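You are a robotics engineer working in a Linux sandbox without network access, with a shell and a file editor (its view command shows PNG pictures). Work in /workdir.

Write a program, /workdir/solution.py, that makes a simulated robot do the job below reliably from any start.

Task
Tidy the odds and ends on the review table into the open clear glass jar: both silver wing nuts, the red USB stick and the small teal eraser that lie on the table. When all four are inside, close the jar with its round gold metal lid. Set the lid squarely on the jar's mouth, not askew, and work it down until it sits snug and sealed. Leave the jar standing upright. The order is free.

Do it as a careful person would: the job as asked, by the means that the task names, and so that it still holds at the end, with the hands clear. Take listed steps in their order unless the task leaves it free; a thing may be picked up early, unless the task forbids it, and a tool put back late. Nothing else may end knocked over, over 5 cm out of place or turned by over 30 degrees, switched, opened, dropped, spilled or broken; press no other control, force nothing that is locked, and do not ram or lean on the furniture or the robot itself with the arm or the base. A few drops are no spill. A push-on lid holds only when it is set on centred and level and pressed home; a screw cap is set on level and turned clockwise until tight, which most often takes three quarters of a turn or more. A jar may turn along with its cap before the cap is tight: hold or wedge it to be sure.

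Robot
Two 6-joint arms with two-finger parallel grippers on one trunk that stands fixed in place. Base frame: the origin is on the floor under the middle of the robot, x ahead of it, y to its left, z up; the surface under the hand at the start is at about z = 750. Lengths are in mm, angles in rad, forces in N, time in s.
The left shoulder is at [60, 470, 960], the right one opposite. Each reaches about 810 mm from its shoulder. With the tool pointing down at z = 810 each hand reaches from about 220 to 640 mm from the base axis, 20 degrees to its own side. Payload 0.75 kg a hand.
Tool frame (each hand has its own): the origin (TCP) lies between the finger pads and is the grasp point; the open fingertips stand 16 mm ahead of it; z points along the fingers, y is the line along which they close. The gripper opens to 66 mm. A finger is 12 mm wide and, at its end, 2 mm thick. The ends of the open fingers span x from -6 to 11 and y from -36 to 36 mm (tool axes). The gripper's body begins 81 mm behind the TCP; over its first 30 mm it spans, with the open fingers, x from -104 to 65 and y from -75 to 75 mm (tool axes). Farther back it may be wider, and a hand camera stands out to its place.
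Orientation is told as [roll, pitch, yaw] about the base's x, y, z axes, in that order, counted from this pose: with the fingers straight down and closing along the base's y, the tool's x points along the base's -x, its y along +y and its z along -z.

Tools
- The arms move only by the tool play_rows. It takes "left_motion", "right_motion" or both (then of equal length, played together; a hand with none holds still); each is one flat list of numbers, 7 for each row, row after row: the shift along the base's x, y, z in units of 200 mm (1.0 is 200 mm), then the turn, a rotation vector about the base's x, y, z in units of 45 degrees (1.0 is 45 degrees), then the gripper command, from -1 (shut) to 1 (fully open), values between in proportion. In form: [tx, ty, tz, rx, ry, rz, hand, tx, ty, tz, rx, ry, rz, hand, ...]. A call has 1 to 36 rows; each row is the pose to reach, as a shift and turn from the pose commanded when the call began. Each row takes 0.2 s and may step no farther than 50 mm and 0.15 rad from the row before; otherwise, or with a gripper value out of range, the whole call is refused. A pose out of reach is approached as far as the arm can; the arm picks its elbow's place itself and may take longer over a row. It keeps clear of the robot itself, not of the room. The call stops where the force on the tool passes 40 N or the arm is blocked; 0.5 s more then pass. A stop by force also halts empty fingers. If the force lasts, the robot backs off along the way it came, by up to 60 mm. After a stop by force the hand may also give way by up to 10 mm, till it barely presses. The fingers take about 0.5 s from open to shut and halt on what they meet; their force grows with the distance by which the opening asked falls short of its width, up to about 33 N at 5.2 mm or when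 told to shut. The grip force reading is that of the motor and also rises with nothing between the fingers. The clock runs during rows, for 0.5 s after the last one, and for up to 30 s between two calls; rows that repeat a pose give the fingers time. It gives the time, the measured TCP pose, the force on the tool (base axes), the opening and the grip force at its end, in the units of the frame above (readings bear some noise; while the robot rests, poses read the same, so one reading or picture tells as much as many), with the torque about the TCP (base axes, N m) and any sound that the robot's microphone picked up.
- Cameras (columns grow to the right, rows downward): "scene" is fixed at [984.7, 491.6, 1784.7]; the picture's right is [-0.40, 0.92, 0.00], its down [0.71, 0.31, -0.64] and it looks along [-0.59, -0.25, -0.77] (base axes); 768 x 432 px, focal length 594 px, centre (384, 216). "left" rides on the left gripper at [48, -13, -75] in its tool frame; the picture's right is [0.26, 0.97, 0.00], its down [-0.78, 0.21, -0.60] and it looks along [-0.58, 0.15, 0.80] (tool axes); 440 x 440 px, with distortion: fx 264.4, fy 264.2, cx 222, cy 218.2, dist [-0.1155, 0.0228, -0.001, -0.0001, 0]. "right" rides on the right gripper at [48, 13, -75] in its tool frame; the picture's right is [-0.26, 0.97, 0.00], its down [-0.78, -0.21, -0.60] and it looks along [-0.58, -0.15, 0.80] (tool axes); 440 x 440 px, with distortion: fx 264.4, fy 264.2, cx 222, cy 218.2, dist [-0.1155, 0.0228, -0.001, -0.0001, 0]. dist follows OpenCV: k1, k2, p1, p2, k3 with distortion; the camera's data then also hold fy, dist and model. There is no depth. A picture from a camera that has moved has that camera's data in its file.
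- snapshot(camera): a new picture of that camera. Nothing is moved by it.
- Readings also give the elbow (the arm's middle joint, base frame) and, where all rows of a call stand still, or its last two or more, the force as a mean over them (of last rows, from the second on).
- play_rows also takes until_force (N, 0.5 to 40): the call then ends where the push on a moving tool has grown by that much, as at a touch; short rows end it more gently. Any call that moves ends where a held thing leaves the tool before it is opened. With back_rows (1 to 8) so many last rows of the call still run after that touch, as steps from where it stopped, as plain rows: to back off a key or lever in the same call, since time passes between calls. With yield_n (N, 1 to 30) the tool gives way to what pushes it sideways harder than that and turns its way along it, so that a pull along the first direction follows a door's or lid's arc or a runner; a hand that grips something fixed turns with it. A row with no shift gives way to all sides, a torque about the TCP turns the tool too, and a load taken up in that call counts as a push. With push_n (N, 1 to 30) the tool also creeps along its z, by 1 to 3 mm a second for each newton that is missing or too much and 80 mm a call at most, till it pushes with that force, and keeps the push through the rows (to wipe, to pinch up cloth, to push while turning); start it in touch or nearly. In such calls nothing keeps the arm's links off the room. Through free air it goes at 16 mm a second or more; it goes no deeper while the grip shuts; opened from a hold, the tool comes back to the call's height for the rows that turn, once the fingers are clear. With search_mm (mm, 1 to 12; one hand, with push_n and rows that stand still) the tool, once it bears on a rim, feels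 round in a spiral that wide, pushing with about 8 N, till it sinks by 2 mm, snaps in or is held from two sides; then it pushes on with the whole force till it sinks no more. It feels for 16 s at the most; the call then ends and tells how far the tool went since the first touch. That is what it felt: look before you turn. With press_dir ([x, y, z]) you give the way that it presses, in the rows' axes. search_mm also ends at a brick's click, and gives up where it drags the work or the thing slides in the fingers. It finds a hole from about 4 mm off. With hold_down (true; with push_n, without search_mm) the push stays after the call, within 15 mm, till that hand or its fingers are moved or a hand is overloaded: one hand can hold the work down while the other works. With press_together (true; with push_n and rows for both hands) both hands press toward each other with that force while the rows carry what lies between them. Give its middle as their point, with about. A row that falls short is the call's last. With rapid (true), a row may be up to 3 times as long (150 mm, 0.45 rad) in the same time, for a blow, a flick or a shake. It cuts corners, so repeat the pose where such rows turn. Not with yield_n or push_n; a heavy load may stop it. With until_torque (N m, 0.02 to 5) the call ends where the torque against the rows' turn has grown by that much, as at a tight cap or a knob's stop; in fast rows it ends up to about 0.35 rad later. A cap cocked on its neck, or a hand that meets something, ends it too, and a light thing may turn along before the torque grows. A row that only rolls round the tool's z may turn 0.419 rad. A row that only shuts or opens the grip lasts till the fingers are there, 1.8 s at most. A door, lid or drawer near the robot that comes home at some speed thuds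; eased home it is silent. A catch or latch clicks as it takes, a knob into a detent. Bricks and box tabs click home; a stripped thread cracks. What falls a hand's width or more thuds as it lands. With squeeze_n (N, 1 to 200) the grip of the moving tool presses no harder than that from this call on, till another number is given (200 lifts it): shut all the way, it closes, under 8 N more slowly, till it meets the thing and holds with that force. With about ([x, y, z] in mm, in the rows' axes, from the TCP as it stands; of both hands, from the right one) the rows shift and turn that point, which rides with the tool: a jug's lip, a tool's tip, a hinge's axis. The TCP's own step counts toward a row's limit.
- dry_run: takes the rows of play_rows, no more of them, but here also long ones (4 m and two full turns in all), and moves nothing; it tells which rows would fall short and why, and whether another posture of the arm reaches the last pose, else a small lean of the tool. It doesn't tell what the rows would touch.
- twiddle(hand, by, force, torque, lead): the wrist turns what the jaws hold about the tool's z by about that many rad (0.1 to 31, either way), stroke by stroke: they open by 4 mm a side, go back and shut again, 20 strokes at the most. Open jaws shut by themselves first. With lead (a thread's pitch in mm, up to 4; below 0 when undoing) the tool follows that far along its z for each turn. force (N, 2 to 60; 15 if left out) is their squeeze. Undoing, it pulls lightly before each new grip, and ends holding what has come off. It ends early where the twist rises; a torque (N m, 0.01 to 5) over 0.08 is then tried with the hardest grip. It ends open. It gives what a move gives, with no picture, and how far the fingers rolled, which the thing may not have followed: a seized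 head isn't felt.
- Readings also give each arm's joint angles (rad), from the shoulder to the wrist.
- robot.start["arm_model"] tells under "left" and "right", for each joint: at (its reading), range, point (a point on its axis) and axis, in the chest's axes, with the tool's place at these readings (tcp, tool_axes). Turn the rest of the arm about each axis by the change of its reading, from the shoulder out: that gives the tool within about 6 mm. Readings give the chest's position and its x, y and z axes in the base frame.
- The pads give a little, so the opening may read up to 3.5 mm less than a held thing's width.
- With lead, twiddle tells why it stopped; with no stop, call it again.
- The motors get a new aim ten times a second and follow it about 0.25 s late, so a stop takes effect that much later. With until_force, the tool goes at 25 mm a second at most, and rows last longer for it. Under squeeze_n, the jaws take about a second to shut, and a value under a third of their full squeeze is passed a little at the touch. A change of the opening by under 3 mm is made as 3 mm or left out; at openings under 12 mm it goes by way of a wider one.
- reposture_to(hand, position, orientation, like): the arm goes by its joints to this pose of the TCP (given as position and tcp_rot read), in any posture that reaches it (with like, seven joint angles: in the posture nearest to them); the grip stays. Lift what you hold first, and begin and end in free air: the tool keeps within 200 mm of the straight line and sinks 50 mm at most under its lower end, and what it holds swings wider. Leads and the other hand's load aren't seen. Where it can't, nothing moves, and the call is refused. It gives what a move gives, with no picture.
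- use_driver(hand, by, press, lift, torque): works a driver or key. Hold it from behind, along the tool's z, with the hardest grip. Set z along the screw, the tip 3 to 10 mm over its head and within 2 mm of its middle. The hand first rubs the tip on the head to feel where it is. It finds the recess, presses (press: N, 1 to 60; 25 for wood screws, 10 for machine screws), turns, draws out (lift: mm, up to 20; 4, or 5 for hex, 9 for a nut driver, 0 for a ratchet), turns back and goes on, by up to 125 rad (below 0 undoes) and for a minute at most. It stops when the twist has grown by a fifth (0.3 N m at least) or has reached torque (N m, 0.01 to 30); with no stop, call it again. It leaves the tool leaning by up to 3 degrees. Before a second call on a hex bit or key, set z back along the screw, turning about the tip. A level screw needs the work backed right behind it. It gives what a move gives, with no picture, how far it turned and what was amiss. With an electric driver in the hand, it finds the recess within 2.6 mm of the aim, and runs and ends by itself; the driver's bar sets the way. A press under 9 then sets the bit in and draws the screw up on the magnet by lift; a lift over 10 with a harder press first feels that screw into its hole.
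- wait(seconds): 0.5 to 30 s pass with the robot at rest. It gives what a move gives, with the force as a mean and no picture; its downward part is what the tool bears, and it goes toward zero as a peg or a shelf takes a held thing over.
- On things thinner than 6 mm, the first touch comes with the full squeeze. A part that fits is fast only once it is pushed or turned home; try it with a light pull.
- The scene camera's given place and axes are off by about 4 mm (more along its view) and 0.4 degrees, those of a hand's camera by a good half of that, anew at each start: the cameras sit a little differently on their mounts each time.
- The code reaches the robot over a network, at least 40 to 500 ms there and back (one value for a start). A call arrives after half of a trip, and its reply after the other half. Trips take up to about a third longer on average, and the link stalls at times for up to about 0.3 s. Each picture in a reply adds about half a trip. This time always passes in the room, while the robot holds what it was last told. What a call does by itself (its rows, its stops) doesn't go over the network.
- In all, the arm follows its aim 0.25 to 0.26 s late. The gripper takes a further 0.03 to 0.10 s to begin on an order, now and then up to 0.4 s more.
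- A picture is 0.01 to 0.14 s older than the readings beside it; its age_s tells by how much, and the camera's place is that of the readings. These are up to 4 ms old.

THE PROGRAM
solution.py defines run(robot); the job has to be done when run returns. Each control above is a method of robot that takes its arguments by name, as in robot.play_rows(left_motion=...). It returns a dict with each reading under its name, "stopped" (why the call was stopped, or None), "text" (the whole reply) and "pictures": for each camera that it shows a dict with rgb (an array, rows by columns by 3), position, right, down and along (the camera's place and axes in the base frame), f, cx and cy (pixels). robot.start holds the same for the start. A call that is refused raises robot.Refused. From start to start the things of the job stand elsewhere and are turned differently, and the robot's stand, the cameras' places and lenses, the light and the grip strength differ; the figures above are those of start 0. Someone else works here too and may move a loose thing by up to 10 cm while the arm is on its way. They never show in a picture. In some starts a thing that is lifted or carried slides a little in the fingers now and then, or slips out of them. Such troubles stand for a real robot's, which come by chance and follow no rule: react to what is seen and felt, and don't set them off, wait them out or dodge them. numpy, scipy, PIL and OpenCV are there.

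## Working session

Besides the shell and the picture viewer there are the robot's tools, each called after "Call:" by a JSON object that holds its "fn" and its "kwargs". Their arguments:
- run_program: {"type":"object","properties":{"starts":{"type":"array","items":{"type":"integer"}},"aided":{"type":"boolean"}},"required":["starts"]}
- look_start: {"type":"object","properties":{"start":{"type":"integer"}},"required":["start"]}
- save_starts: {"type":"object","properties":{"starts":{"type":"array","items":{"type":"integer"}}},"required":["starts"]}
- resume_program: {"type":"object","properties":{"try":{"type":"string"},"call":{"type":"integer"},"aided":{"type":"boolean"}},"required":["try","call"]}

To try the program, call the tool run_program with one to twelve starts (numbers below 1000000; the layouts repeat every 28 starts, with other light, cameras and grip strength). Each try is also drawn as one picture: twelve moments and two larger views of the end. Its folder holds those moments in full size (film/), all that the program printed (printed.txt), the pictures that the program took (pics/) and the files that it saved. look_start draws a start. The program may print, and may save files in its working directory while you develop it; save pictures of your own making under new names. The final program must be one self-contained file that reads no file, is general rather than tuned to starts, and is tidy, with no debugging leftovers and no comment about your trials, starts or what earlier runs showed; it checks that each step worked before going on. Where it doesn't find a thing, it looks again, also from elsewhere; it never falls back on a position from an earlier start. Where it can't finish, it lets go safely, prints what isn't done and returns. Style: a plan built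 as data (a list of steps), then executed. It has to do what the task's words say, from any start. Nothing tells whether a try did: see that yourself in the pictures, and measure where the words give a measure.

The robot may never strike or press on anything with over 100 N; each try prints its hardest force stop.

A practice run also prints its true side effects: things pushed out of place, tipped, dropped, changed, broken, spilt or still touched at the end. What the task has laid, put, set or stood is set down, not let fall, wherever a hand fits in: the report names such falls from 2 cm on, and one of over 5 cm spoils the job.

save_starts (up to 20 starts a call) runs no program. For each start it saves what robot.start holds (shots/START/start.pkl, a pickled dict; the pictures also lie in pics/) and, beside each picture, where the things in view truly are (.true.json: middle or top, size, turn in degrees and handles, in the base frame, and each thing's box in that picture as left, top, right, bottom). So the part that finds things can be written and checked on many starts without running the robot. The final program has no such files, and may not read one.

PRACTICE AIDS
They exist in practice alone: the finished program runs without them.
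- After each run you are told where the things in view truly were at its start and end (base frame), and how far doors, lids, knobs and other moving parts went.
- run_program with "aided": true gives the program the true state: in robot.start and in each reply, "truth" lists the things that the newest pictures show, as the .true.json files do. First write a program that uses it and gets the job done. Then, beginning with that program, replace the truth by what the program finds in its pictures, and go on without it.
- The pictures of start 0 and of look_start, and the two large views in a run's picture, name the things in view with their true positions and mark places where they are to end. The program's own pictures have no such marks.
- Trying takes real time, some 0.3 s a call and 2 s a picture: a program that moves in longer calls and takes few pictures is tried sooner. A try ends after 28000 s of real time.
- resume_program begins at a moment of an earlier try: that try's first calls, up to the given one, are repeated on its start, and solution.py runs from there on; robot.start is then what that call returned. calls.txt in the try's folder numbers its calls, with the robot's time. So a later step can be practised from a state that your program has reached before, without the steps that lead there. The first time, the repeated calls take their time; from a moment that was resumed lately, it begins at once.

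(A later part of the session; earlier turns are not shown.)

```bash
cd /workdir; wc -l src/* dev/*; cat src/10_geometry.py src/20_pictures.py
```

```text
     165 src/10_geometry.py
     225 src/20_pictures.py
     142 src/25_things.py
      99 src/30_calibration.py
     179 src/40_arm.py
      63 src/50_planning.py
      17 dev/a1.py
      40 dev/base.py
       2 dev/build.sh
   77166 dev/cal.pkl
      31 dev/cam.py
      15 dev/crops.py
      20 dev/data.py
      18 dev/e1.py
      16 dev/e2.py
      46 dev/e3.py
      82 dev/job0.py
      29 dev/kin.py
      25 dev/kinds0.py
      13 dev/ld.py
      14 dev/mont.py
      11 dev/show.py
      10 dev/t1.py
      28 dev/t10.py
      20 dev/t11.py
      19 dev/t12.py
       9 dev/t13.py
      22 dev/t14.py
      10 dev/t15.py
       7 dev/t16.py
      20 dev/t17.py
       4 dev/t18.py
       5 dev/t19.py
      25 dev/t2.py
      19 dev/t20.py
      14 dev/t21.py
      14 dev/t22.py
      21 dev/t23.py
      13 dev/t24.py
      31 dev/t25.py
      29 dev/t3.py
      10 dev/t4.py
      20 dev/t5.py
      48 dev/t6.py
      13 dev/t7.py
      13 dev/t8.py
      50 dev/t9.py
      29 dev/tail_dev.py
     111 dev/vis.py
      92 dev/x1.py
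      49 dev/x2.py
      42 dev/x3.py
      27 dev/x4.py
   79242 total
"""Put two wing nuts, a USB stick and an eraser into a glass jar and press its lid on.

Lengths are in mm and angles in rad, in the robot's base frame. The arms' readings are off by
millimetres and degrees, so the program first calibrates both arms on the jar and the lid.
The job itself is the list PLAN at the end of this file.
"""
import itertools
from dataclasses import dataclass, field

import cv2
import numpy as np
from scipy.optimize import least_squares
from scipy.spatial.transform import Rotation

# ---------------------------------------------------------------- geometry

TABLE = 750.0
UP = np.array([0.0, 0.0, 1.0])
JAR_RADIUS, JAR_BORE, JAR_HEIGHT = 42.5, 39.4, 94.0
RIM = TABLE + JAR_HEIGHT
LID_RADIUS, LID_HEIGHT, PLUG_RADIUS, PLUG_HEIGHT = 42.5, 25.0, 37.0, 10.0
TIMER_RADIUS, TIMER_TOP = 31.0, TABLE + 62.0

UPPER_ARM, FOREARM, HAND = 305.9, 300.0, 199.7
SHOULDER = {"left": np.array([60.0, 470.0, 960.0]), "right": np.array([60.0, -470.0, 960.0])}
SIDE = {"left": 1, "right": -1}
JOINT_LIMITS = np.array([[-3.0, 3.0], [-3.1, -0.2], [0.2, 2.85], [-3.0, 3.0], [-1.78, 2.15], [-2.95, 2.95]])
TOOL_DOWN = np.diag([-1.0, 1.0, -1.0])
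FLANGE = np.array([[0.0, 0.0, 1.0], [0.0, 1.0, 0.0], [-1.0, 0.0, 0.0]])
OPEN = 66.0
TIP = np.array([2.5, 0.0, 16.5])
# Sections of a finger in tool axes: z, x from, x to, and y from, y to beyond half the opening.
FINGER = np.array([[16.5, -2.5, 7.5, 0, 2.5], [-12, -12, 16, 2.7, 14.6], [-29, -18, 22, 4.4, 22],
                   [-45, -25, 29, 5.9, 27], [-54, -20, 24, 6.8, 28], [-80, -20, 24, 8, 28]])
# Boxes of the gripper's body in tool axes: rail, front bracket, camera and wrist.
BODY = [((-34, 36), (-75, 75), (-115, -81)), ((-110, -34), (-40, 40), (-138, -86)),
        ((36, 65), (-35, 35), (-111, -79)), ((-35, 35), (-38, 38), (-230, -115))]


class Failure(Exception):
    """A step that did not work."""


def turn(vector):
    return Rotation.from_rotvec(vector).as_matrix()


def turn_vector(matrix):
    return Rotation.from_matrix(matrix).as_rotvec()


def rot_x(a):
    return np.array([[1, 0, 0], [0, np.cos(a), -np.sin(a)], [0, np.sin(a), np.cos(a)]])


def rot_y(a):
    return np.array([[np.cos(a), 0, np.sin(a)], [0, 1, 0], [-np.sin(a), 0, np.cos(a)]])


def rot_z(a):
    return np.array([[np.cos(a), -np.sin(a), 0], [np.sin(a), np.cos(a), 0], [0, 0, 1]])


def norm(v):
    return np.linalg.norm(v, axis=-1)


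def unit(v):
    return v / np.maximum(norm(v), 1e-9)[..., None]


def heading(a):
    return np.array([np.cos(a), np.sin(a), 0.0])


def at_height(p, z):
    return np.array([p[0], p[1], z], float)


def apart(a, b):
    """Distance seen from above."""
    return float(np.hypot(a[0] - b[0], a[1] - b[1]))


def bearing(side, p):
    return np.arctan2(p[1] - SHOULDER[side][1], p[0] - SHOULDER[side][0])


def attitude(azimuth, lean, roll=0.0):
    """Tool axes: leaning from straight down toward the azimuth, then rolled about the fingers."""
    return rot_z(azimuth) @ rot_y(-lean) @ TOOL_DOWN @ rot_z(roll)


def forward(side, q):
    upper = rot_z(q[0]) @ rot_y(q[1])
    fore = upper @ rot_y(q[2])
    hand = fore @ rot_x(q[3]) @ rot_y(q[4]) @ rot_x(q[5])
    return SHOULDER[side] + UPPER_ARM * upper[:, 0] + FOREARM * fore[:, 0] + HAND * hand[:, 0], hand @ FLANGE


def inverse(side, p, axes, like=None):
    """Joint angles for a pose, with the wrist nearest to `like` or else least rolled; None if too far."""
    w = p - HAND * axes[:, 2] - SHOULDER[side]
    cosine = (w @ w - UPPER_ARM ** 2 - FOREARM ** 2) / (2 * UPPER_ARM * FOREARM)
    if abs(cosine) > 1:
        return None
    elbow, base = np.arccos(cosine), np.arctan2(w[1], w[0])
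    shoulder = (np.arctan2(-w[2], np.hypot(w[0], w[1]))
                - np.arctan2(FOREARM * np.sin(elbow), UPPER_ARM + FOREARM * cosine))
    m = (rot_z(base) @ rot_y(shoulder + elbow)).T @ axes @ FLANGE.T
    options = [np.array([base, shoulder, elbow, np.arctan2(s * m[1, 0], -s * m[2, 0]),
                         s * np.arccos(np.clip(m[0, 0], -1, 1)), np.arctan2(s * m[0, 1], s * m[0, 2])])
               for s in (1, -1)]
    return min(options, key=lambda q: abs(q[3]) if like is None else np.abs(q - like)[3:].sum())


def read_pose(reply, side):
    axes = Rotation.from_euler("xyz", reply[side + "_tcp_rot"]).as_matrix() @ TOOL_DOWN
    return np.array(reply[side + "_position"], float), axes


def read_joints(reply, side):
    j, s = reply[side + "_joint angles"], -SIDE[side]
    q = np.array([s * j[0], j[1] - 1.3744, j[3] - 0.196, s * j[4], j[5], s * j[6]])
    finer = inverse(side, *read_pose(reply, side), like=q)
    return finer if finer is not None and np.abs(finer - q).max() < 0.02 else q


def rings(profile, count=64):
    """Points of a body of revolution, from (radius, height) pairs."""
    a = np.linspace(0, 2 * np.pi, count, endpoint=False)
    return np.concatenate([np.c_[r * np.cos(a), r * np.sin(a), np.full(count, z)] for r, z in profile])


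def box(xs, ys, zs, spacing=1e3):
    grid = [np.linspace(a, b, int((b - a) // spacing) + 2) for a, b in (xs, ys, zs)]
    points = np.array(list(itertools.product(*grid)), float)
    return points[((points == points.min(0)) | (points == points.max(0))).any(1)]


def finger_points(opening, side):
    z = np.linspace(FINGER[0, 0], FINGER[-1, 0], 25)
    x0, x1, y0, y1 = (np.interp(-z, -FINGER[:, 0], FINGER[:, k]) for k in range(1, 5))
    return np.concatenate([np.c_[x0 + t * (x1 - x0), side * (opening / 2 + y), z]
                           for t in (0, 0.25, 0.5, 0.75, 1) for y in (y0, y1)])


BODY_POINTS = np.concatenate([box(*b, spacing=18) for b in BODY])


def hand_points(opening):
    return np.concatenate([finger_points(opening, 1), finger_points(opening, -1), BODY_POINTS])


def clearance(points, posts):
    """Least distance of points from upright cylinders (centre, radius, bottom, top)."""
    least = 100.0
    for centre, radius, bottom, top in posts:
        out = np.hypot(points[:, 0] - centre[0], points[:, 1] - centre[1]) - radius
        over = np.maximum(points[:, 2] - top, bottom - points[:, 2])
        gap = np.hypot(np.maximum(out, 0), np.maximum(over, 0)) + np.minimum(np.maximum(out, over), 0)
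        least = min(least, gap.min())
    return least


# ---------------------------------------------------------------- pictures

CAMERA_MOUNT = {"left": (np.array([47.7, -12.6, -74.6]), turn(np.radians([31.17, 23.98, -72.44]))),
                "right": (np.array([47.7, 12.6, -74.8]), turn(np.radians([25.68, 33.35, -100.82])))}


class Camera:
    """A lens and its place; `axes` holds the picture's right, down and along as rows."""

    def __init__(self, picture):
        self.place = np.array(picture["position"], float)
        self.axes = Rotation.from_matrix([picture[k] for k in ("right", "down", "along")]).as_matrix()
        self.focal = np.array([picture["f"], picture.get("fy", picture["f"])], float)
        self.centre = np.array([picture["cx"], picture["cy"]], float) - 0.5
        self.dist = np.array(picture.get("dist", np.zeros(5)), float)

    def flat(self, points):
        q = (points - self.place) @ self.axes.T
        return q[..., :2] / np.maximum(q[..., 2:], 1.0)

    def bulge(self, u):
        k1, k2, _, _, k3 = self.dist
        r = np.minimum((u * u).sum(-1, keepdims=True), 4)
        return 1 + r * (k1 + r * (k2 + r * k3))

    def pixel(self, points):
        u = self.flat(points)
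        skew = self.dist[[3, 2]]
        shear = 2 * u * (u @ skew)[..., None] + (u * u).sum(-1, keepdims=True) * skew
        return self.centre + self.focal * (u * self.bulge(u) + shear)

    def ray(self, pixels):
        seen = u = (np.asarray(pixels, float) - self.centre) / self.focal
        for _ in range(12):
            u = seen / self.bulge(u)
        return unit(np.concatenate([u, np.ones_like(u[..., :1])], -1) @ self.axes)

    def on_level(self, pixels, z):
        ray = self.ray(pixels)
        return self.place + ray * (z - self.place[2]) / np.minimum(ray[..., 2:], -1e-3)


class View(Camera):
    """A picture with its colour gradients and a mask of what the robot does not hide."""

    def __init__(self, picture, name, joints=None):
        super().__init__(picture)
        self.name, self.joints = name, joints
        self.given = (self.place, self.axes)
        self.rgb = np.ascontiguousarray(picture["rgb"][..., :3], np.uint8)
        self.free = np.pad(np.ones(np.array(self.rgb.shape[:2]) - 6, np.uint8), 3)
        r, g, b = cv2.GaussianBlur(self.rgb.astype(np.float32), (0, 0), 0.8).transpose(2, 0, 1)
        self.colour = np.stack([0.7 * (r + g + b) / 3, r - g, g - b], -1)
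        self.gx, self.gy = cv2.Sobel(self.colour, -1, 1, 0) / 8, cv2.Sobel(self.colour, -1, 0, 1) / 8
        self.edge_maps = {}

    def hide(self, points, margin):
        q = (points - self.place) @ self.axes.T
        ahead = (q[:, 2] > 2) & (norm(q[:, :2]) < 1.7 * q[:, 2])
        if ahead.sum() > 2:
            hull = cv2.convexHull(self.pixel(points[ahead]).astype(np.int32))
            cv2.fillPoly(self.free, [hull], 0)
            cv2.polylines(self.free, [hull], True, 0, 2 * margin)

    def shows(self, pixels):
        height, width = self.free.shape
        i = np.clip(np.round(pixels), 0, [width - 1, height - 1]).astype(int)
        return self.free[i[..., 1], i[..., 0]] > 0


def normals(view, points, tangents, inside):
    """Unit normals in the picture to a curve, pointing toward `inside`."""
    pixels = view.pixel(points)
    d = unit(view.pixel(points + tangents / 2) - view.pixel(points - tangents / 2))
    n = np.c_[-d[:, 1], d[:, 0]]
    return n * np.sign(((view.pixel(inside) - pixels) * n).sum(1, keepdims=True))


def silhouette(view, body, count):
    """Evenly spread points on the outline of a convex body, and their inward normals."""
    u = view.flat(body)
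    hull = cv2.convexHull((u * 1000).astype(np.float32), returnPoints=False)[:, 0]
    hull = np.r_[hull, hull[0]]
    arc = np.r_[0, np.cumsum(norm(np.diff(u[hull], axis=0)))]
    t = np.linspace(0, arc[-1], 2 * count + 1)
    curve = np.stack([np.interp(t, arc, body[hull, k]) for k in range(3)], -1)
    points = curve[1::2]
    return points, normals(view, points, np.diff(curve[::2], axis=0), body.mean(0))


class Outline:
    """A thing known by its edges. `tint` is the way its colour differs from what lies around it."""

    def __init__(self, body, tint, contrast):
        self.body, self.tint, self.contrast = body, np.array(tint), contrast
        self.middle = (body.min(0) + body.max(0)) / 2

    def edges(self, view, origin, axes):
        return silhouette(view, origin + self.body @ axes.T, 110)

    def strength(self, along, across):
        size = norm(along)
        return size * np.clip(0.65 + along @ self.tint / (size + 1e-6), 0.15, 1), norm(across)

    def edge_map(self, view, sector):
        if (self, sector) not in view.edge_maps:
            c, s = np.cos(sector * np.pi / 12), np.sin(sector * np.pi / 12)
            along, across = self.strength(c * view.gx + s * view.gy, c * view.gy - s * view.gx)
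            e = np.maximum(along - across, 0).astype(np.float32)
            e = cv2.GaussianBlur(e / (e + self.contrast), (0, 0), 0.8)
            view.edge_maps[self, sector] = np.where(view.free > 0, e, 0.12)
        return view.edge_maps[self, sector]

    def sweep(self, view, points, inward, radius):
        """The shift in the picture at which the edges match best, with its score."""
        total = np.zeros((2 * radius + 1,) * 2, np.float32)
        sectors = np.round(np.arctan2(inward[:, 1], inward[:, 0]) * 12 / np.pi).astype(int) % 24
        for (x, y), sector in zip(view.pixel(points), sectors):
            total += cv2.warpAffine(self.edge_map(view, sector), np.array([[1, 0, radius - x], [0, 1, radius - y]]),
                                    total.shape, borderValue=0.12)
        y, x = np.unravel_index(total.argmax(), total.shape)
        return total.max() / len(points), np.array([x - radius, y - radius])

    def snap(self, view, points, inward, reach):
        """The picture's edge near each point, whether there is one, and whether the point is in sight."""
        pixels, t = view.pixel(points), np.arange(-reach - 0.5, reach + 0.51, 0.25)
        line = (pixels[:, None] + t[None, :, None] * inward[:, None]).astype(np.float32)
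        gx, gy = (cv2.remap(g, line[..., 0], line[..., 1], cv2.INTER_CUBIC) for g in (view.gx, view.gy))
        nx, ny = inward[:, None, :1], inward[:, None, 1:]
        along, across = self.strength(nx * gx + ny * gy, nx * gy - ny * gx)
        e = along[:, 1:-1]
        peak = (e >= along[:, 2:]) & (e >= along[:, :-2]) & (e > 1.3 * across[:, 1:-1])
        value = e * peak * np.exp(-0.5 * (t[1:-1] / reach) ** 2)
        hits = pixels + t[value.argmax(1) + 1, None] * inward
        in_sight = view.shows(pixels) & view.shows(hits)
        return hits, in_sight & (value.max(1) > 0.4 * self.contrast), in_sight

    def locate(self, view, origin, axes=np.eye(3), radius=12, depth=0.04, wobble=0.05):
        """Fit the thing's place and tilt, starting from a guess; None if its edges aren't there."""
        score, guess, offset = -1, origin, axes @ self.middle
        for k in np.arange(-depth, depth + 1e-6, 0.02) + 1:
            middle = view.place + (origin + offset - view.place) * k
            match, shift = self.sweep(view, *self.edges(view, middle - offset, axes), radius)
            if match > score:
                ray = view.ray(view.pixel(middle) + shift)
                score, guess = match, view.place + ray * norm(middle - view.place) - offset
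        x, spread = np.r_[guess, 0, 0], np.r_[[5 + 2 * depth * norm(guess - view.place)] * 3, wobble, wobble]
        start = x.copy()
        for reach in (4, 3, 2, 1.5):
            tilted = turn([*x[3:], 0]) @ axes
            points, inward = self.edges(view, x[:3], tilted)
            hits, found, in_sight = self.snap(view, points, inward, reach)
            if found.sum() < 20:
                return None
            own = ((points - x[:3]) @ tilted @ axes.T)[found]

            def residuals(y):
                miss = view.pixel(y[:3] + own @ turn([*y[3:], 0]).T) - hits[found]
                return np.r_[(miss * inward[found]).sum(1), 0.5 * (y - start) / spread]

            fit = least_squares(residuals, x, loss="cauchy", f_scale=reach / 4, x_scale=[1, 1, 1, 0.01, 0.01])
            x = fit.x
        share = (np.abs(fit.fun[:-5]) < 0.9).sum() / in_sight.sum()
        if share < 0.6:
            return None
        return Sighting(view.name, view.joints, view.given, (view.place, view.axes), x[:3], turn([*x[3:], 0]) @ axes,
                        np.linalg.inv(fit.jac.T @ fit.jac) * 0.6 ** 2, score, share, in_sight.mean())


class JarOutline(Outline):
    """The jar also shows the near side of its mouth."""

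    def edges(self, view, origin, axes):
        points, inward = super().edges(view, origin, axes)
        eye = (view.place - origin) @ axes
        if norm(eye[:2]) < 60 or eye[2] < JAR_HEIGHT + 15:
            return points, inward
        a = np.arctan2(eye[1], eye[0]) + np.linspace(-0.75, 0.75, 30) * np.arccos(JAR_RADIUS / norm(eye[:2]))
        radial, mouth = np.c_[np.cos(a), np.sin(a), 0 * a] @ axes.T, origin + JAR_HEIGHT * axes[:, 2]
        lip = mouth + JAR_BORE * radial
        return np.r_[points, lip], np.r_[inward, -normals(view, lip, np.cross(axes[:, 2], radial), mouth)]


class FingerOutline(Outline):
    """Three straight edges of each open finger, in tool axes."""
    LINES = [((8.21, 3.24, 15.29), (13.82, 14.55, -11.85), 25), ((7.48, 0.05, 16.72), (-2.51, 0.01, 16.4), 10),
             ((-2.43, 0.19, 14.47), (-20.19, 5.02, -35.98), 30)]

    def edges(self, view, origin, axes):
        points = np.concatenate([np.linspace(a, b, n) for a, b, n in self.LINES]) + [0, OPEN / 2, 0]
        tangents = np.concatenate([np.tile(unit(np.subtract(b, a)), (n, 1)) for a, b, n in self.LINES])
        inside = np.tile([0, OPEN / 2 + 8, -15], (len(points), 1))
        points, tangents, inside = (np.r_[a, a * [1, -1, 1]] @ axes.T for a in (points, tangents, inside))
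        return origin + points, normals(view, origin + points, tangents, origin + inside)


@dataclass
class Sighting:
    """A thing's pose as one picture shows it, with the camera's pose as given and as then assumed."""
    camera: str
    joints: np.ndarray
    given: tuple
    assumed: tuple
    origin: np.ndarray
    axes: np.ndarray
    covariance: np.ndarray
    score: float
    share: float
    in_sight: float

    def tilt(self):
        return float(np.arccos(np.clip(self.axes[2, 2], -1, 1)))

    def on_level(self, z):
        """The best place given that the thing stands upright at this height."""
        known = np.r_[z - self.origin[2], self.axes[1, 2], -self.axes[0, 2]]
        doubt = self.covariance[2:, 2:] + np.diag([0.7, 0.005, 0.005]) ** 2
        return at_height(self.origin[:2] + self.covariance[:2, 2:] @ np.linalg.solve(doubt, known), z)


JAR = JarOutline(rings([(39.8, 0.4), (41.9, 1.3), (42.6, 3.4), (42.6, 93.6), (41.8, 94.5)]), (0.15, -1, 0), 3.0)
LID = Outline(rings([(41.4, 9.4), (42.4, 10.4), (42.4, 23.1), (40.9, 24.6)]), (0, -0.4, 1), 5.0)
FINGERS = FingerOutline(np.zeros((1, 3)), (-0.7, -0.7, 0), 5.0)
```

```bash
cd /workdir; cat src/25_things.py src/30_calibration.py
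```

```text
# ---------------------------------------------------------------- small things

def block(length, width, height):
    """Points (x, y, z, weight) of a coloured block."""
    points = box((-length / 2, length / 2), (-width / 2, width / 2), (0, height), spacing=0.8)
    return np.c_[points, np.ones(len(points))]


def wing_nut(upright):
    """Points (x, y, z, weight) of a wing nut. What faces up looks grey; the sides mirror the table."""
    a, r, y = (g.ravel() for g in np.meshgrid(np.linspace(0, 2 * np.pi, 80), np.linspace(0, 1, 12), (-1.2, 0, 1.2)))
    wing = np.c_[9.5 * r * np.cos(a), y, 4.5 * r * np.sin(a)] @ rot_y(-0.7).T + [11.5, 0, 12]
    ridge = (r > 0.85) & (np.sin(a + 0.3) > 0)
    boss = rings([(6, z) for z in np.arange(0, 10, 0.7)] + [(radius, 10) for radius in np.arange(0, 6.1, 0.7)])
    points = np.r_[wing, wing * [-1, 1, 1], boss]
    if upright:
        return np.c_[points, np.where(np.r_[ridge, ridge, boss[:, 2] == 10], 1, 0.45)]
    return np.c_[(points - [0, 0, 7]) @ rot_x(np.pi / 2).T + [0, 0, 5], np.ones(len(points))]


@dataclass(frozen=True)
class Kind:
    """A sort of small thing: how it looks and how it may be gripped.

    `shapes` are what stands out in the map named `colour`, for each way that the thing can rest.
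    `tail` is the length of its uncoloured end. `twists` and `shifts` are allowed errors of a grasp.
    """
    name: str
    size: tuple
    colour: str
    faintest: float
    shapes: tuple = field(compare=False)
    tail: float
    twists: tuple
    shifts: tuple

    @property
    def opening(self):
        return self.size[1] + 20


ERASER = Kind("eraser", (62, 22, 12), "teal", 0.03, (block(38, 22, 12), block(38, 12, 22)), 24,
              (0, 0.3, -0.3), (0, 10, -10, 19, -19))
USB_STICK = Kind("USB stick", (58, 18, 9), "red", 0.12, (block(44, 17, 9),), 14, (0, 0.3, -0.3), (-3, -13, 5))
WING_NUT = Kind("wing nut", (38, 14, 19), "metal", 0.1, (wing_nut(True), wing_nut(False)), 0,
                (0, 0.3, -0.3, 0.6, -0.6), (0,))


@dataclass
class Thing:
    """A small thing on the table; its yaw points to its uncoloured end."""
    kind: Kind
    place: np.ndarray
    yaw: float
    score: float = 0.0

    def corners(self):
        length, width, height = self.kind.size
        return self.place + box((-length / 2, length / 2), (-width / 2, width / 2), (0, height)) @ rot_z(self.yaw).T


class TopView:
    """A picture laid out on the table, one cell to the millimetre, with maps of what isn't wood."""
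    HALF, PLAY = 36, 10

    def __init__(self, view, low, high):
        margin = self.HALF + self.PLAY
        self.eye, self.low = view.place, np.array(low[:2], float) - margin
        x, y = np.meshgrid(*(np.arange(a, b + margin) for a, b in zip(self.low, high)), indexing="ij")
        points = np.stack([x, y, np.full_like(x, TABLE)], -1)
        pixels = view.pixel(points).astype(np.float32)
        self.free = view.shows(pixels) & (unit(points - self.eye) @ view.axes[2] > 0.55)
        rgb = cv2.remap(view.rgb, pixels[..., 0], pixels[..., 1], cv2.INTER_CUBIC, borderMode=cv2.BORDER_REPLICATE)
        tone, near, ground = (self.tones(cv2.medianBlur(rgb, k)) for k in (1, 25, 75))
        metal = np.hypot(0.6 * (tone - near)[..., 0], (tone - near)[..., 1])
        maps = {"teal": -tone[..., 1] - np.abs(tone[..., 2] + 0.02) / 2,
                "red": np.minimum((tone - ground) @ np.float32([0, 1, -2]), tone[..., 1] - 0.15 - np.abs(tone[..., 2])),
                "metal": metal, "pale": metal + (ground - tone)[..., 1]}
        self.maps = {name: np.maximum(image, 0) * self.free for name, image in maps.items()}
        self.rgb, self.tone, self.ground = rgb, tone, ground

    @staticmethod
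    def tones(rgb):
        """Lightness, red against green, and green against blue."""
        r, g, b = np.log(cv2.GaussianBlur(rgb.astype(np.float32), (0, 0), 0.9) + 15).transpose(2, 0, 1)
        return np.stack([(r + g + b) / 3, r - g, g - b], -1)

    def cells(self, points):
        scale = (self.eye[2] - TABLE) / (self.eye[2] - points[..., 2:])
        return self.eye[:2] + (points - self.eye)[..., :2] * scale - self.low

    def sample(self, image, points):
        i = np.clip(np.round(self.cells(points)), 0, np.array(self.free.shape) - 1).astype(int)
        return image[i[:, 0], i[:, 1]]

    def match(self, image, peak, shape, yaw):
        """How well a shape at this yaw fits the map near a peak, and where."""
        z = shape[:, 2].max() / 2
        shrink = (self.eye[2] - TABLE - z) / (self.eye[2] - TABLE)
        guess = at_height(self.eye[:2] + (peak + self.low - self.eye[:2]) * shrink, TABLE)
        cells = np.round(self.cells(guess + shape[:, :3] @ rot_z(yaw).T) - peak).astype(int)
        pattern = np.zeros((2 * self.HALF + 1,) * 2, np.float32)
        order = np.argsort(shape[:, 3])
        pattern[tuple(np.clip(cells[order] + self.HALF, 0, 2 * self.HALF).T)] = shape[order, 3]
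        pattern = cv2.GaussianBlur(cv2.morphologyEx(pattern, cv2.MORPH_CLOSE, np.ones((3, 3))), (0, 0), 1.3)
        reach = self.HALF + self.PLAY
        window = image[peak[0] - reach:peak[0] + reach + 1, peak[1] - reach:peak[1] + reach + 1]
        scores = cv2.matchTemplate(window, pattern, cv2.TM_CCOEFF_NORMED)
        shift = np.array(np.unravel_index(scores.argmax(), scores.shape)) - self.PLAY
        return float(scores.max()), guess + at_height(shift * shrink, 0), yaw, shape

    def things(self, kind):
        """The things of this kind in the picture, likeliest first."""
        image, margin, found = self.maps[kind.colour], self.HALF + self.PLAY, []
        peaks = np.pad(cv2.GaussianBlur(image, (0, 0), 5)[margin:-margin, margin:-margin], margin)
        for _ in range(40):
            peak = np.array(np.unravel_index(peaks.argmax(), peaks.shape))
            strength = peaks.max()
            if strength < kind.faintest:
                break
            cv2.circle(peaks, peak[::-1].tolist(), 28, 0, -1)
            around = np.round(peak + rings([(38, 0), (44, 0)])[:, :2]).astype(int)
            if image[tuple(around.T)].mean() > 0.22 * strength:
                continue
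            _, _, yaw, shape = max((self.match(image, peak, shape, yaw) for shape in kind.shapes
                                    for yaw in np.radians(np.arange(0, 360, 24))), key=lambda m: m[0])
            score, place, yaw, _ = max((self.match(image, peak, shape, yaw + d)
                                        for d in np.radians(np.arange(-12, 13, 3))), key=lambda m: m[0])
            if kind.tail:
                tail = block(kind.tail - 8, 8, 1)[:, :3] + [kind.size[0] / 2 + 1, 0, 0.7 * kind.size[2]]
                ends = [self.sample(self.maps["pale"], place + tail @ rot_z(a).T).mean() for a in (yaw, yaw + np.pi)]
                yaw += np.pi * np.argmax(ends)
                place = place + kind.tail / 2 * heading(yaw)
            thing = Thing(kind, place, yaw, score)
            thing.info = dict(strength=strength, ring=image[tuple(around.T)].mean() / strength, shape=[shape is s for s in kind.shapes].index(True),
                              free=self.sample(self.free, thing.corners()).mean(), ends=sorted(ends) if kind.tail else [0, 0],
                              ground=self.ground[tuple(peak)], tone=self.tone[tuple(peak)])
            found.append(thing)
        found.sort(key=lambda thing: -thing.score)
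        return [a for k, a in enumerate(found) if all(apart(a.place, b.place) > 20 for b in found[:k])]


# ---------------------------------------------------------------- calibration

class Calibration:
    """The errors of the arms and cameras, fitted to sightings of things that stand still.

    An arm has six joint offsets, a shift and a turn of its foot, and a turn of its camera.
    The scene camera has a shift and a turn. A landmark is an upright thing at a known height.
    """
    ARM_SPREAD = np.r_[np.radians([0.8, 0.6, 0.7, 3, 2, 2]), 6, 6, 4, np.radians([0.15] * 3 + [0.15] * 3)]
    SPREAD = {"left": ARM_SPREAD, "right": ARM_SPREAD, "scene": np.r_[4, 4, 5, np.radians([0.3] * 3)]}

    def __init__(self):
        self.error = {name: np.zeros_like(spread) for name, spread in self.SPREAD.items()}
        self.mount_shifts = {side: [] for side in SIDE}
        self.landmarks, self.sightings = [], []

    def true_pose(self, side, q):
        e = self.error[side]
        p, axes = forward(side, q + e[:6])
        foot = turn(e[9:12])
        return SHOULDER[side] + foot @ (p - SHOULDER[side]) + e[6:9], foot @ axes

    def joints_for(self, side, p, axes, like=None):
        """The joint readings at which the tool truly has this pose; None if it is out of reach."""
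        e = self.error[side]
        back = turn(-e[9:12])
        q = inverse(side, SHOULDER[side] + back @ (p - e[6:9] - SHOULDER[side]), back @ axes, like)
        if q is None or (q - e[:6] < JOINT_LIMITS[:, 0]).any() or (q - e[:6] > JOINT_LIMITS[:, 1]).any():
            return None
        return q - e[:6]

    def mount_shift(self, side):
        return np.median(self.mount_shifts[side], axis=0) if self.mount_shifts[side] else np.zeros(3)

    def camera_pose(self, name, joints, given):
        e, (place, axes) = self.error[name], given
        if name == "scene":
            return place + e[:3], axes @ turn(-e[3:])
        (p0, axes0), (p1, axes1) = forward(name, joints), self.true_pose(name, joints)
        return (p1 + axes1 @ ((place - p0) @ axes0 + self.mount_shift(name)),
                axes @ axes0 @ turn(-e[12:]) @ axes1.T)

    def correct(self, view):
        view.place, view.axes = self.camera_pose(view.name, view.joints, view.given)

    def measure_mount(self, side, picture):
        """Find from the open fingers in a picture where the camera really sits on the hand."""
        view = View(picture, side)
        view.place, view.axes = CAMERA_MOUNT[side]
        seen = FINGERS.locate(view, np.zeros(3), radius=24, depth=0.08, wobble=0.001)
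        if seen and seen.share > 0.8:
            self.mount_shifts[side].append(-seen.origin)

    def landmark(self, place):
        self.landmarks.append(np.array(place, float))
        return len(self.landmarks) - 1

    def add(self, seen, landmark):
        ray = seen.origin - seen.assumed[0]
        distance = norm(ray)
        covariance = seen.covariance + np.diag([0.4 + 0.001 * distance] * 3 + [0.008] * 2) ** 2
        covariance[:3, :3] += np.outer(ray, ray) * (3e-5 * distance) ** 2
        self.sightings.append((seen, landmark, np.linalg.inv(np.linalg.cholesky(covariance))))

    def misfits(self):
        rows = []
        for seen, landmark, weight in self.sightings:
            place, axes = self.camera_pose(seen.camera, seen.joints, seen.given)
            change = seen.assumed[1].T @ axes
            origin = seen.assumed[0] + change @ (self.landmarks[landmark] - place)
            lean = change[:, 2] - seen.axes[:, 2]
            rows.append(weight @ np.r_[origin - seen.origin, -lean[1], lean[0]])
        return np.array(rows)

    def solve(self):
        """Fit all errors and landmarks; sightings that disagree with the rest count for little."""
        def unpack(x):
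            for name, spread in self.SPREAD.items():
                self.error[name], x = x[:len(spread)] * spread, x[len(spread):]
            self.landmarks = [at_height(xy, old[2]) for xy, old in zip(x.reshape(-1, 2), self.landmarks)]

        def residuals(x):
            unpack(x)
            return np.r_[self.misfits().ravel(), x[:len(errors)], (x[len(errors):] - places) / 50]

        errors = np.concatenate([self.error[name] / spread for name, spread in self.SPREAD.items()])
        places = np.ravel([p[:2] for p in self.landmarks])
        x = np.r_[errors, places]
        for scales in ((20, 10, 5, 4), (4, 3, 3)):
            r = residuals(x)
            jacobian = np.array([residuals(x + 1e-3 * e) - r for e in np.eye(len(x))]).T / 1e-3
            n = 5 * len(self.sightings)
            for scale in scales:
                weight = np.ones(len(r))
                weight[:n] = np.repeat(1 / np.hypot(1, norm(r[:n].reshape(-1, 5)) / scale), 5)
                x = x - np.linalg.lstsq(jacobian * weight[:, None], r * weight, rcond=None)[0]
                r = residuals(x)
```

```bash
cd /workdir; cat src/40_arm.py src/50_planning.py
```

```text
# ---------------------------------------------------------------- motion

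def slack(q):
    """How far friction makes each joint trail its command; the shoulder's grows with its load."""
    return np.radians([0.14, 0.6 + 0.66 * np.cos(q[1]), 0.4, 0.1, 0.22, 0.14])


def strain(q):
    """A cost for awkward postures. Near full stretch, friction alone reads like a collision."""
    if q is None or not (0.55 < q[2] < 2.6 and q[4] > 0.15 and abs(q[3]) < 1.9 and abs(q[5]) < 2.7):
        return np.inf
    return 3 * max(0, 0.75 - q[2]) + 2 * max(0, 0.4 - q[4]) + 0.1 * abs(q[3]) + 0.08 * abs(q[5])


class Arm:
    """One arm, moved in calibrated coordinates, with each command led by the joints' slack."""
    COMPLIANCE = np.radians([0.35, 0.39, 0.28, 1.2, 0.7, 2.3]) / 1000

    def __init__(self, job, side):
        self.job, self.side = job, side
        self.opening = OPEN
        self.lead = np.zeros(6)
        self.load = np.zeros((0, 3))

    @property
    def joints(self):
        return read_joints(self.job.reading, self.side)

    @property
    def width(self):
        return self.job.reading[self.side + "_width"]

    @property
    def force(self):
        return np.array(self.job.reading[self.side + "_force"])

    def pose(self, q=None):
        return self.job.calibration.true_pose(self.side, self.joints if q is None else q)

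    def solve(self, p, axes, like=None):
        return self.job.calibration.joints_for(self.side, p, axes, like)

    def outline(self, q=None):
        """Points of the hand and of what it holds."""
        p, axes = self.pose(q)
        return p + np.r_[hand_points(max(self.width, self.opening)), self.load] @ axes.T

    def send(self, commands, openings, **options):
        """Play as many joint commands as fit into one call; returns their number and the reason of a stop."""
        first = last = forward(self.side, self.joints + self.lead)
        rows, done = [], 0
        for q, opening in zip(commands, openings):
            goal = forward(self.side, q)
            shift, twist = goal[0] - last[0], turn_vector(goal[1] @ last[1].T)
            parts = int(max(norm(shift) / 48, norm(twist) / 0.14)) + 1
            if len(rows) + parts > 36:
                break
            for t in np.arange(1, parts + 1) / parts:
                rows.append(np.r_[(last[0] + t * shift - first[0]) / 200,
                                  turn_vector(turn(t * twist) @ last[1] @ first[1].T) / (np.pi / 4),
                                  np.clip(2 * opening / OPEN - 1, -1, 1)])
            last, self.opening, done = goal, float(opening), done + 1
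        if not done:
            raise Failure(f"the {self.side} arm is far from its way")
        reply = self.job.call("play_rows", **{self.side + "_motion": np.ravel(rows).tolist()}, **options)
        self.lead = np.zeros(6) if reply["stopped"] else commands[done - 1] - self.joints
        return done, reply["stopped"]

    def play(self, path, openings=None, **options):
        """Follow joint waypoints, one row each; tells why the arm was stopped, if it was."""
        path = np.array(path)
        openings = np.broadcast_to(self.opening if openings is None else openings, len(path))
        while len(path):
            start, leads = self.joints, [self.lead]
            for before, q in zip([start, *path], path):
                leads.append(np.clip(leads[-1] + 25 * (q - before), -slack(q), slack(q)))
            done, stopped = self.send(path + leads[1:], openings, **options)
            if stopped:
                return stopped
            lead, loose = leads[done], slack(self.joints)
            dragged = (np.abs(lead) > 0.9 * loose) & (np.sign(lead) * (self.joints - start) > 0.007)
            self.lead = np.where(dragged, lead, np.clip(self.lead, -loose, loose))
            path, openings = path[done:], openings[done:]
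        return None

    def straight(self, p, axes, step, start=None):
        """Joint waypoints along a straight line."""
        q = self.joints if start is None else start
        p0, axes0 = self.pose(q)
        twist = turn_vector(axes @ axes0.T)
        count = int(max(norm(p - p0) / step, norm(twist) / min(0.1, step / 150))) + 1
        path = []
        for t in np.arange(1, count + 1) / count:
            q = self.solve(p0 + t * (p - p0), turn(t * twist) @ axes0, like=q)
            if q is None:
                raise Failure(f"the {self.side} arm can't reach {np.round(p)}")
            path.append(q)
        return path

    def line(self, p, axes=None, step=15):
        path = self.straight(p, self.pose()[1] if axes is None else axes, step)
        return self.play(path + path[-1:])

    def reach(self, p, axes, step=15, tolerance=1.5):
        """Move straight to a pose in free air and correct until the fingertips are there."""
        for _ in range(6):
            self.line(p, axes, step)
            here, axes_here = self.pose()
            if norm(here - p) < tolerance and norm(turn_vector(axes_here @ axes.T)) < 0.012 * tolerance:
                return
        if norm(here - p) > 3 + tolerance:
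            raise Failure(f"the {self.side} hand doesn't get to {np.round(p)}")

    def sink(self, p, axes, step=6):
        """Go down to a pose that may touch something; tells how far above it the hand stays."""
        for _ in range(3):
            stopped = self.line(p, axes, step)
            left = self.pose()[0][2] - p[2]
            if stopped or left < 1:
                break
        return left

    def sweep(self, a, b):
        """Joint waypoints from one posture to another, with an easy start and end."""
        poses = [forward(self.side, a + t * (b - a)) for t in np.linspace(0, 1, 9)]
        rows = sum(max(norm(u[0] - v[0]) / 32, norm(turn_vector(u[1] @ v[1].T)) / 0.11)
                   for u, v in zip(poses, poses[1:]))
        t = np.linspace(0, 1, int(np.ceil(rows)) + 2)[1:]
        return list(a + (0.5 * t + 0.25 * (1 - np.cos(np.pi * t)))[:, None] * (b - a))

    def raised(self, q, level):
        """The posture with the hand lifted until its lowest point is at this level."""
        p, axes = self.pose(q)
        rise = level - self.outline(q)[:, 2].min()
        if rise > 0:
            for back in range(0, 100, 4):
                lifted = self.solve(p + rise * UP - back * heading(q[0]), axes, like=q)
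                if lifted is not None and lifted[2] > min(q[2] - 0.02, 0.75):
                    return lifted
        return q

    def travel(self, goal):
        """Go to a posture in free air, up and over the jar and the lid where they are in the way."""
        for _ in range(4):
            start = self.joints
            for level in (TABLE, RIM + 25, RIM + 55, RIM + 95):
                up, over = self.raised(start, level), self.raised(goal, level)
                across = self.sweep(up, over)
                if all(self.job.room(self.outline(q)) > 18 for q in across):
                    break
            rise = [] if up is start else self.sweep(start, up)
            fall = [] if over is goal else self.sweep(over, goal)
            if start[4] * goal[4] < 0:
                stopped = (rise and self.play(rise)) or self.reposture(over) or self.play(fall + [goal])
            else:
                stopped = self.play(rise + across + fall + [goal])
            if not stopped:
                return
        raise Failure(f"the {self.side} hand is stopped on its way")

    def reposture(self, q):
        p, axes = forward(self.side, q)
        s = -SIDE[self.side]
        self.lead = np.zeros(6)
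        return self.job.call("reposture_to", hand=self.side, position=p.tolist(),
                             orientation=Rotation.from_matrix(axes @ TOOL_DOWN).as_euler("xyz").tolist(),
                             like=[s * q[0], q[1] + 1.3744, 0.0, q[2] + 0.196, s * q[3], q[4], s * q[5]])["stopped"]

    def grip(self, opening, rows=3):
        self.send([self.joints + self.lead] * rows, [opening] * rows)

    def push(self, change):
        """Change the force with which the hand bears on something, through the joints' softness."""
        q = self.joints
        torques = np.array([(self.pose(q + 1e-4 * e)[0] - self.pose(q)[0]) @ change for e in np.eye(6)]) / 1e-4
        commands = q + self.lead + np.outer([0.34, 0.67, 1, 1], self.COMPLIANCE * torques)
        return self.send(commands, [self.opening] * 4)[1]


# ---------------------------------------------------------------- planning

def tip_down(spot, axes, opening):
    """The TCP's place with the fingers around a spot and their lowest point just over the table."""
    p = spot - axes @ (TIP - [0, 0, 3])
    lowest = (p + hand_points(opening) @ axes.T)[:, 2].min()
    return p + axes[:, 2] * (lowest - TABLE - 0.5) / -axes[2, 2]


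def plan_grasp(arm, thing, posts):
    """The easiest grasp across a thing that keeps clear of the posts: (cost, spot, axes), or None."""
    kind, options = thing.kind, []
    for flip, twist, pitch, bank, shift in itertools.product(
            (0, np.pi), kind.twists, np.radians([-15, 0, 10, 20, 30, 38]),
            np.radians([0, 7, -7, 14, -14, 21, -21, 28, -28]), kind.shifts):
        cost = 0.6 * abs(pitch) + 2 * abs(bank) + 6 * bank ** 2 + 1.2 * abs(twist) + 0.02 * abs(shift)
        options.append((cost, flip + twist, pitch, bank, shift))
    hand, best = hand_points(kind.opening), None
    for cost, yaw, pitch, bank, shift in sorted(options):
        if best and cost >= best[0]:
            break
        axes = rot_z(thing.yaw + yaw) @ rot_x(bank) @ attitude(0, pitch)
        spot = thing.place + shift * heading(thing.yaw) + 0.4 * kind.size[2] * UP
        p = spot - axes @ TIP
        cost += max(strain(arm.solve(p - d * axes[:, 2], axes)) for d in (0, HOVER))
        if cost < (best[0] if best else np.inf):
            points = tip_down(spot, axes, kind.opening) + hand @ axes.T
            gap = min(clearance(points - d * axes[:, 2], posts) for d in (0, HOVER / 2, HOVER))
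            cost += max(0, 14 - gap) / 8
            if gap > 3 and points[-len(BODY_POINTS):, 2].min() > TABLE + 28 and (not best or cost < best[0]):
                best = (cost, spot, axes)
    return best


def plan_release(arm, jar, load, opening, floor):
    """The pose that takes a load deepest into the jar, down to `floor`: (cost, place, axes), or None."""
    points, options = np.r_[finger_points(opening, 1), finger_points(opening, -1), load], []
    for lean, roll in itertools.product(np.radians(np.arange(-10, 61, 5)), np.radians(np.arange(-90, 91, 30))):
        axes = attitude(bearing(arm.side, jar), lean, roll)
        turned, bottom = points @ axes.T, (load @ axes.T)[:, 2].min()
        for z in np.arange(floor, RIM - 4, 3.0) - bottom:
            inside = np.r_[turned[turned[:, 2] + z < RIM + 5], load @ axes.T]
            centre, radius = cv2.minEnclosingCircle(inside[:, :2].astype(np.float32))
            if radius < JAR_BORE - 4:
                p = at_height(jar[:2] - centre, z)
                cost = max(strain(arm.solve(at_height(p, h), axes)) for h in (z, RIM + 12 - bottom))
                if cost < np.inf and arm.job.room(p + BODY_POINTS @ axes.T) > 8:
                    options.append((cost + (z + (load.mean(0) @ axes.T)[2] - RIM) / 25 + 0.2 * abs(lean), p, axes))
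                break
    return min(options, key=lambda option: option[0], default=None)


def facing(arm, target, distance, least_lean=0.0, roll=0.0):
    """The most upright easy posture that points the fingers at a target from a distance, or None."""
    options = []
    for lean in np.arange(least_lean, 1.3, 0.07):
        axes = attitude(bearing(arm.side, target), lean, roll)
        q = arm.solve(target - distance * axes[:, 2], axes)
        if strain(q) < np.inf and arm.job.room(arm.outline(q)) > 12:
            options.append((strain(q) + 0.5 * lean, q))
    return min(options, key=lambda option: option[0])[1] if options else None
```

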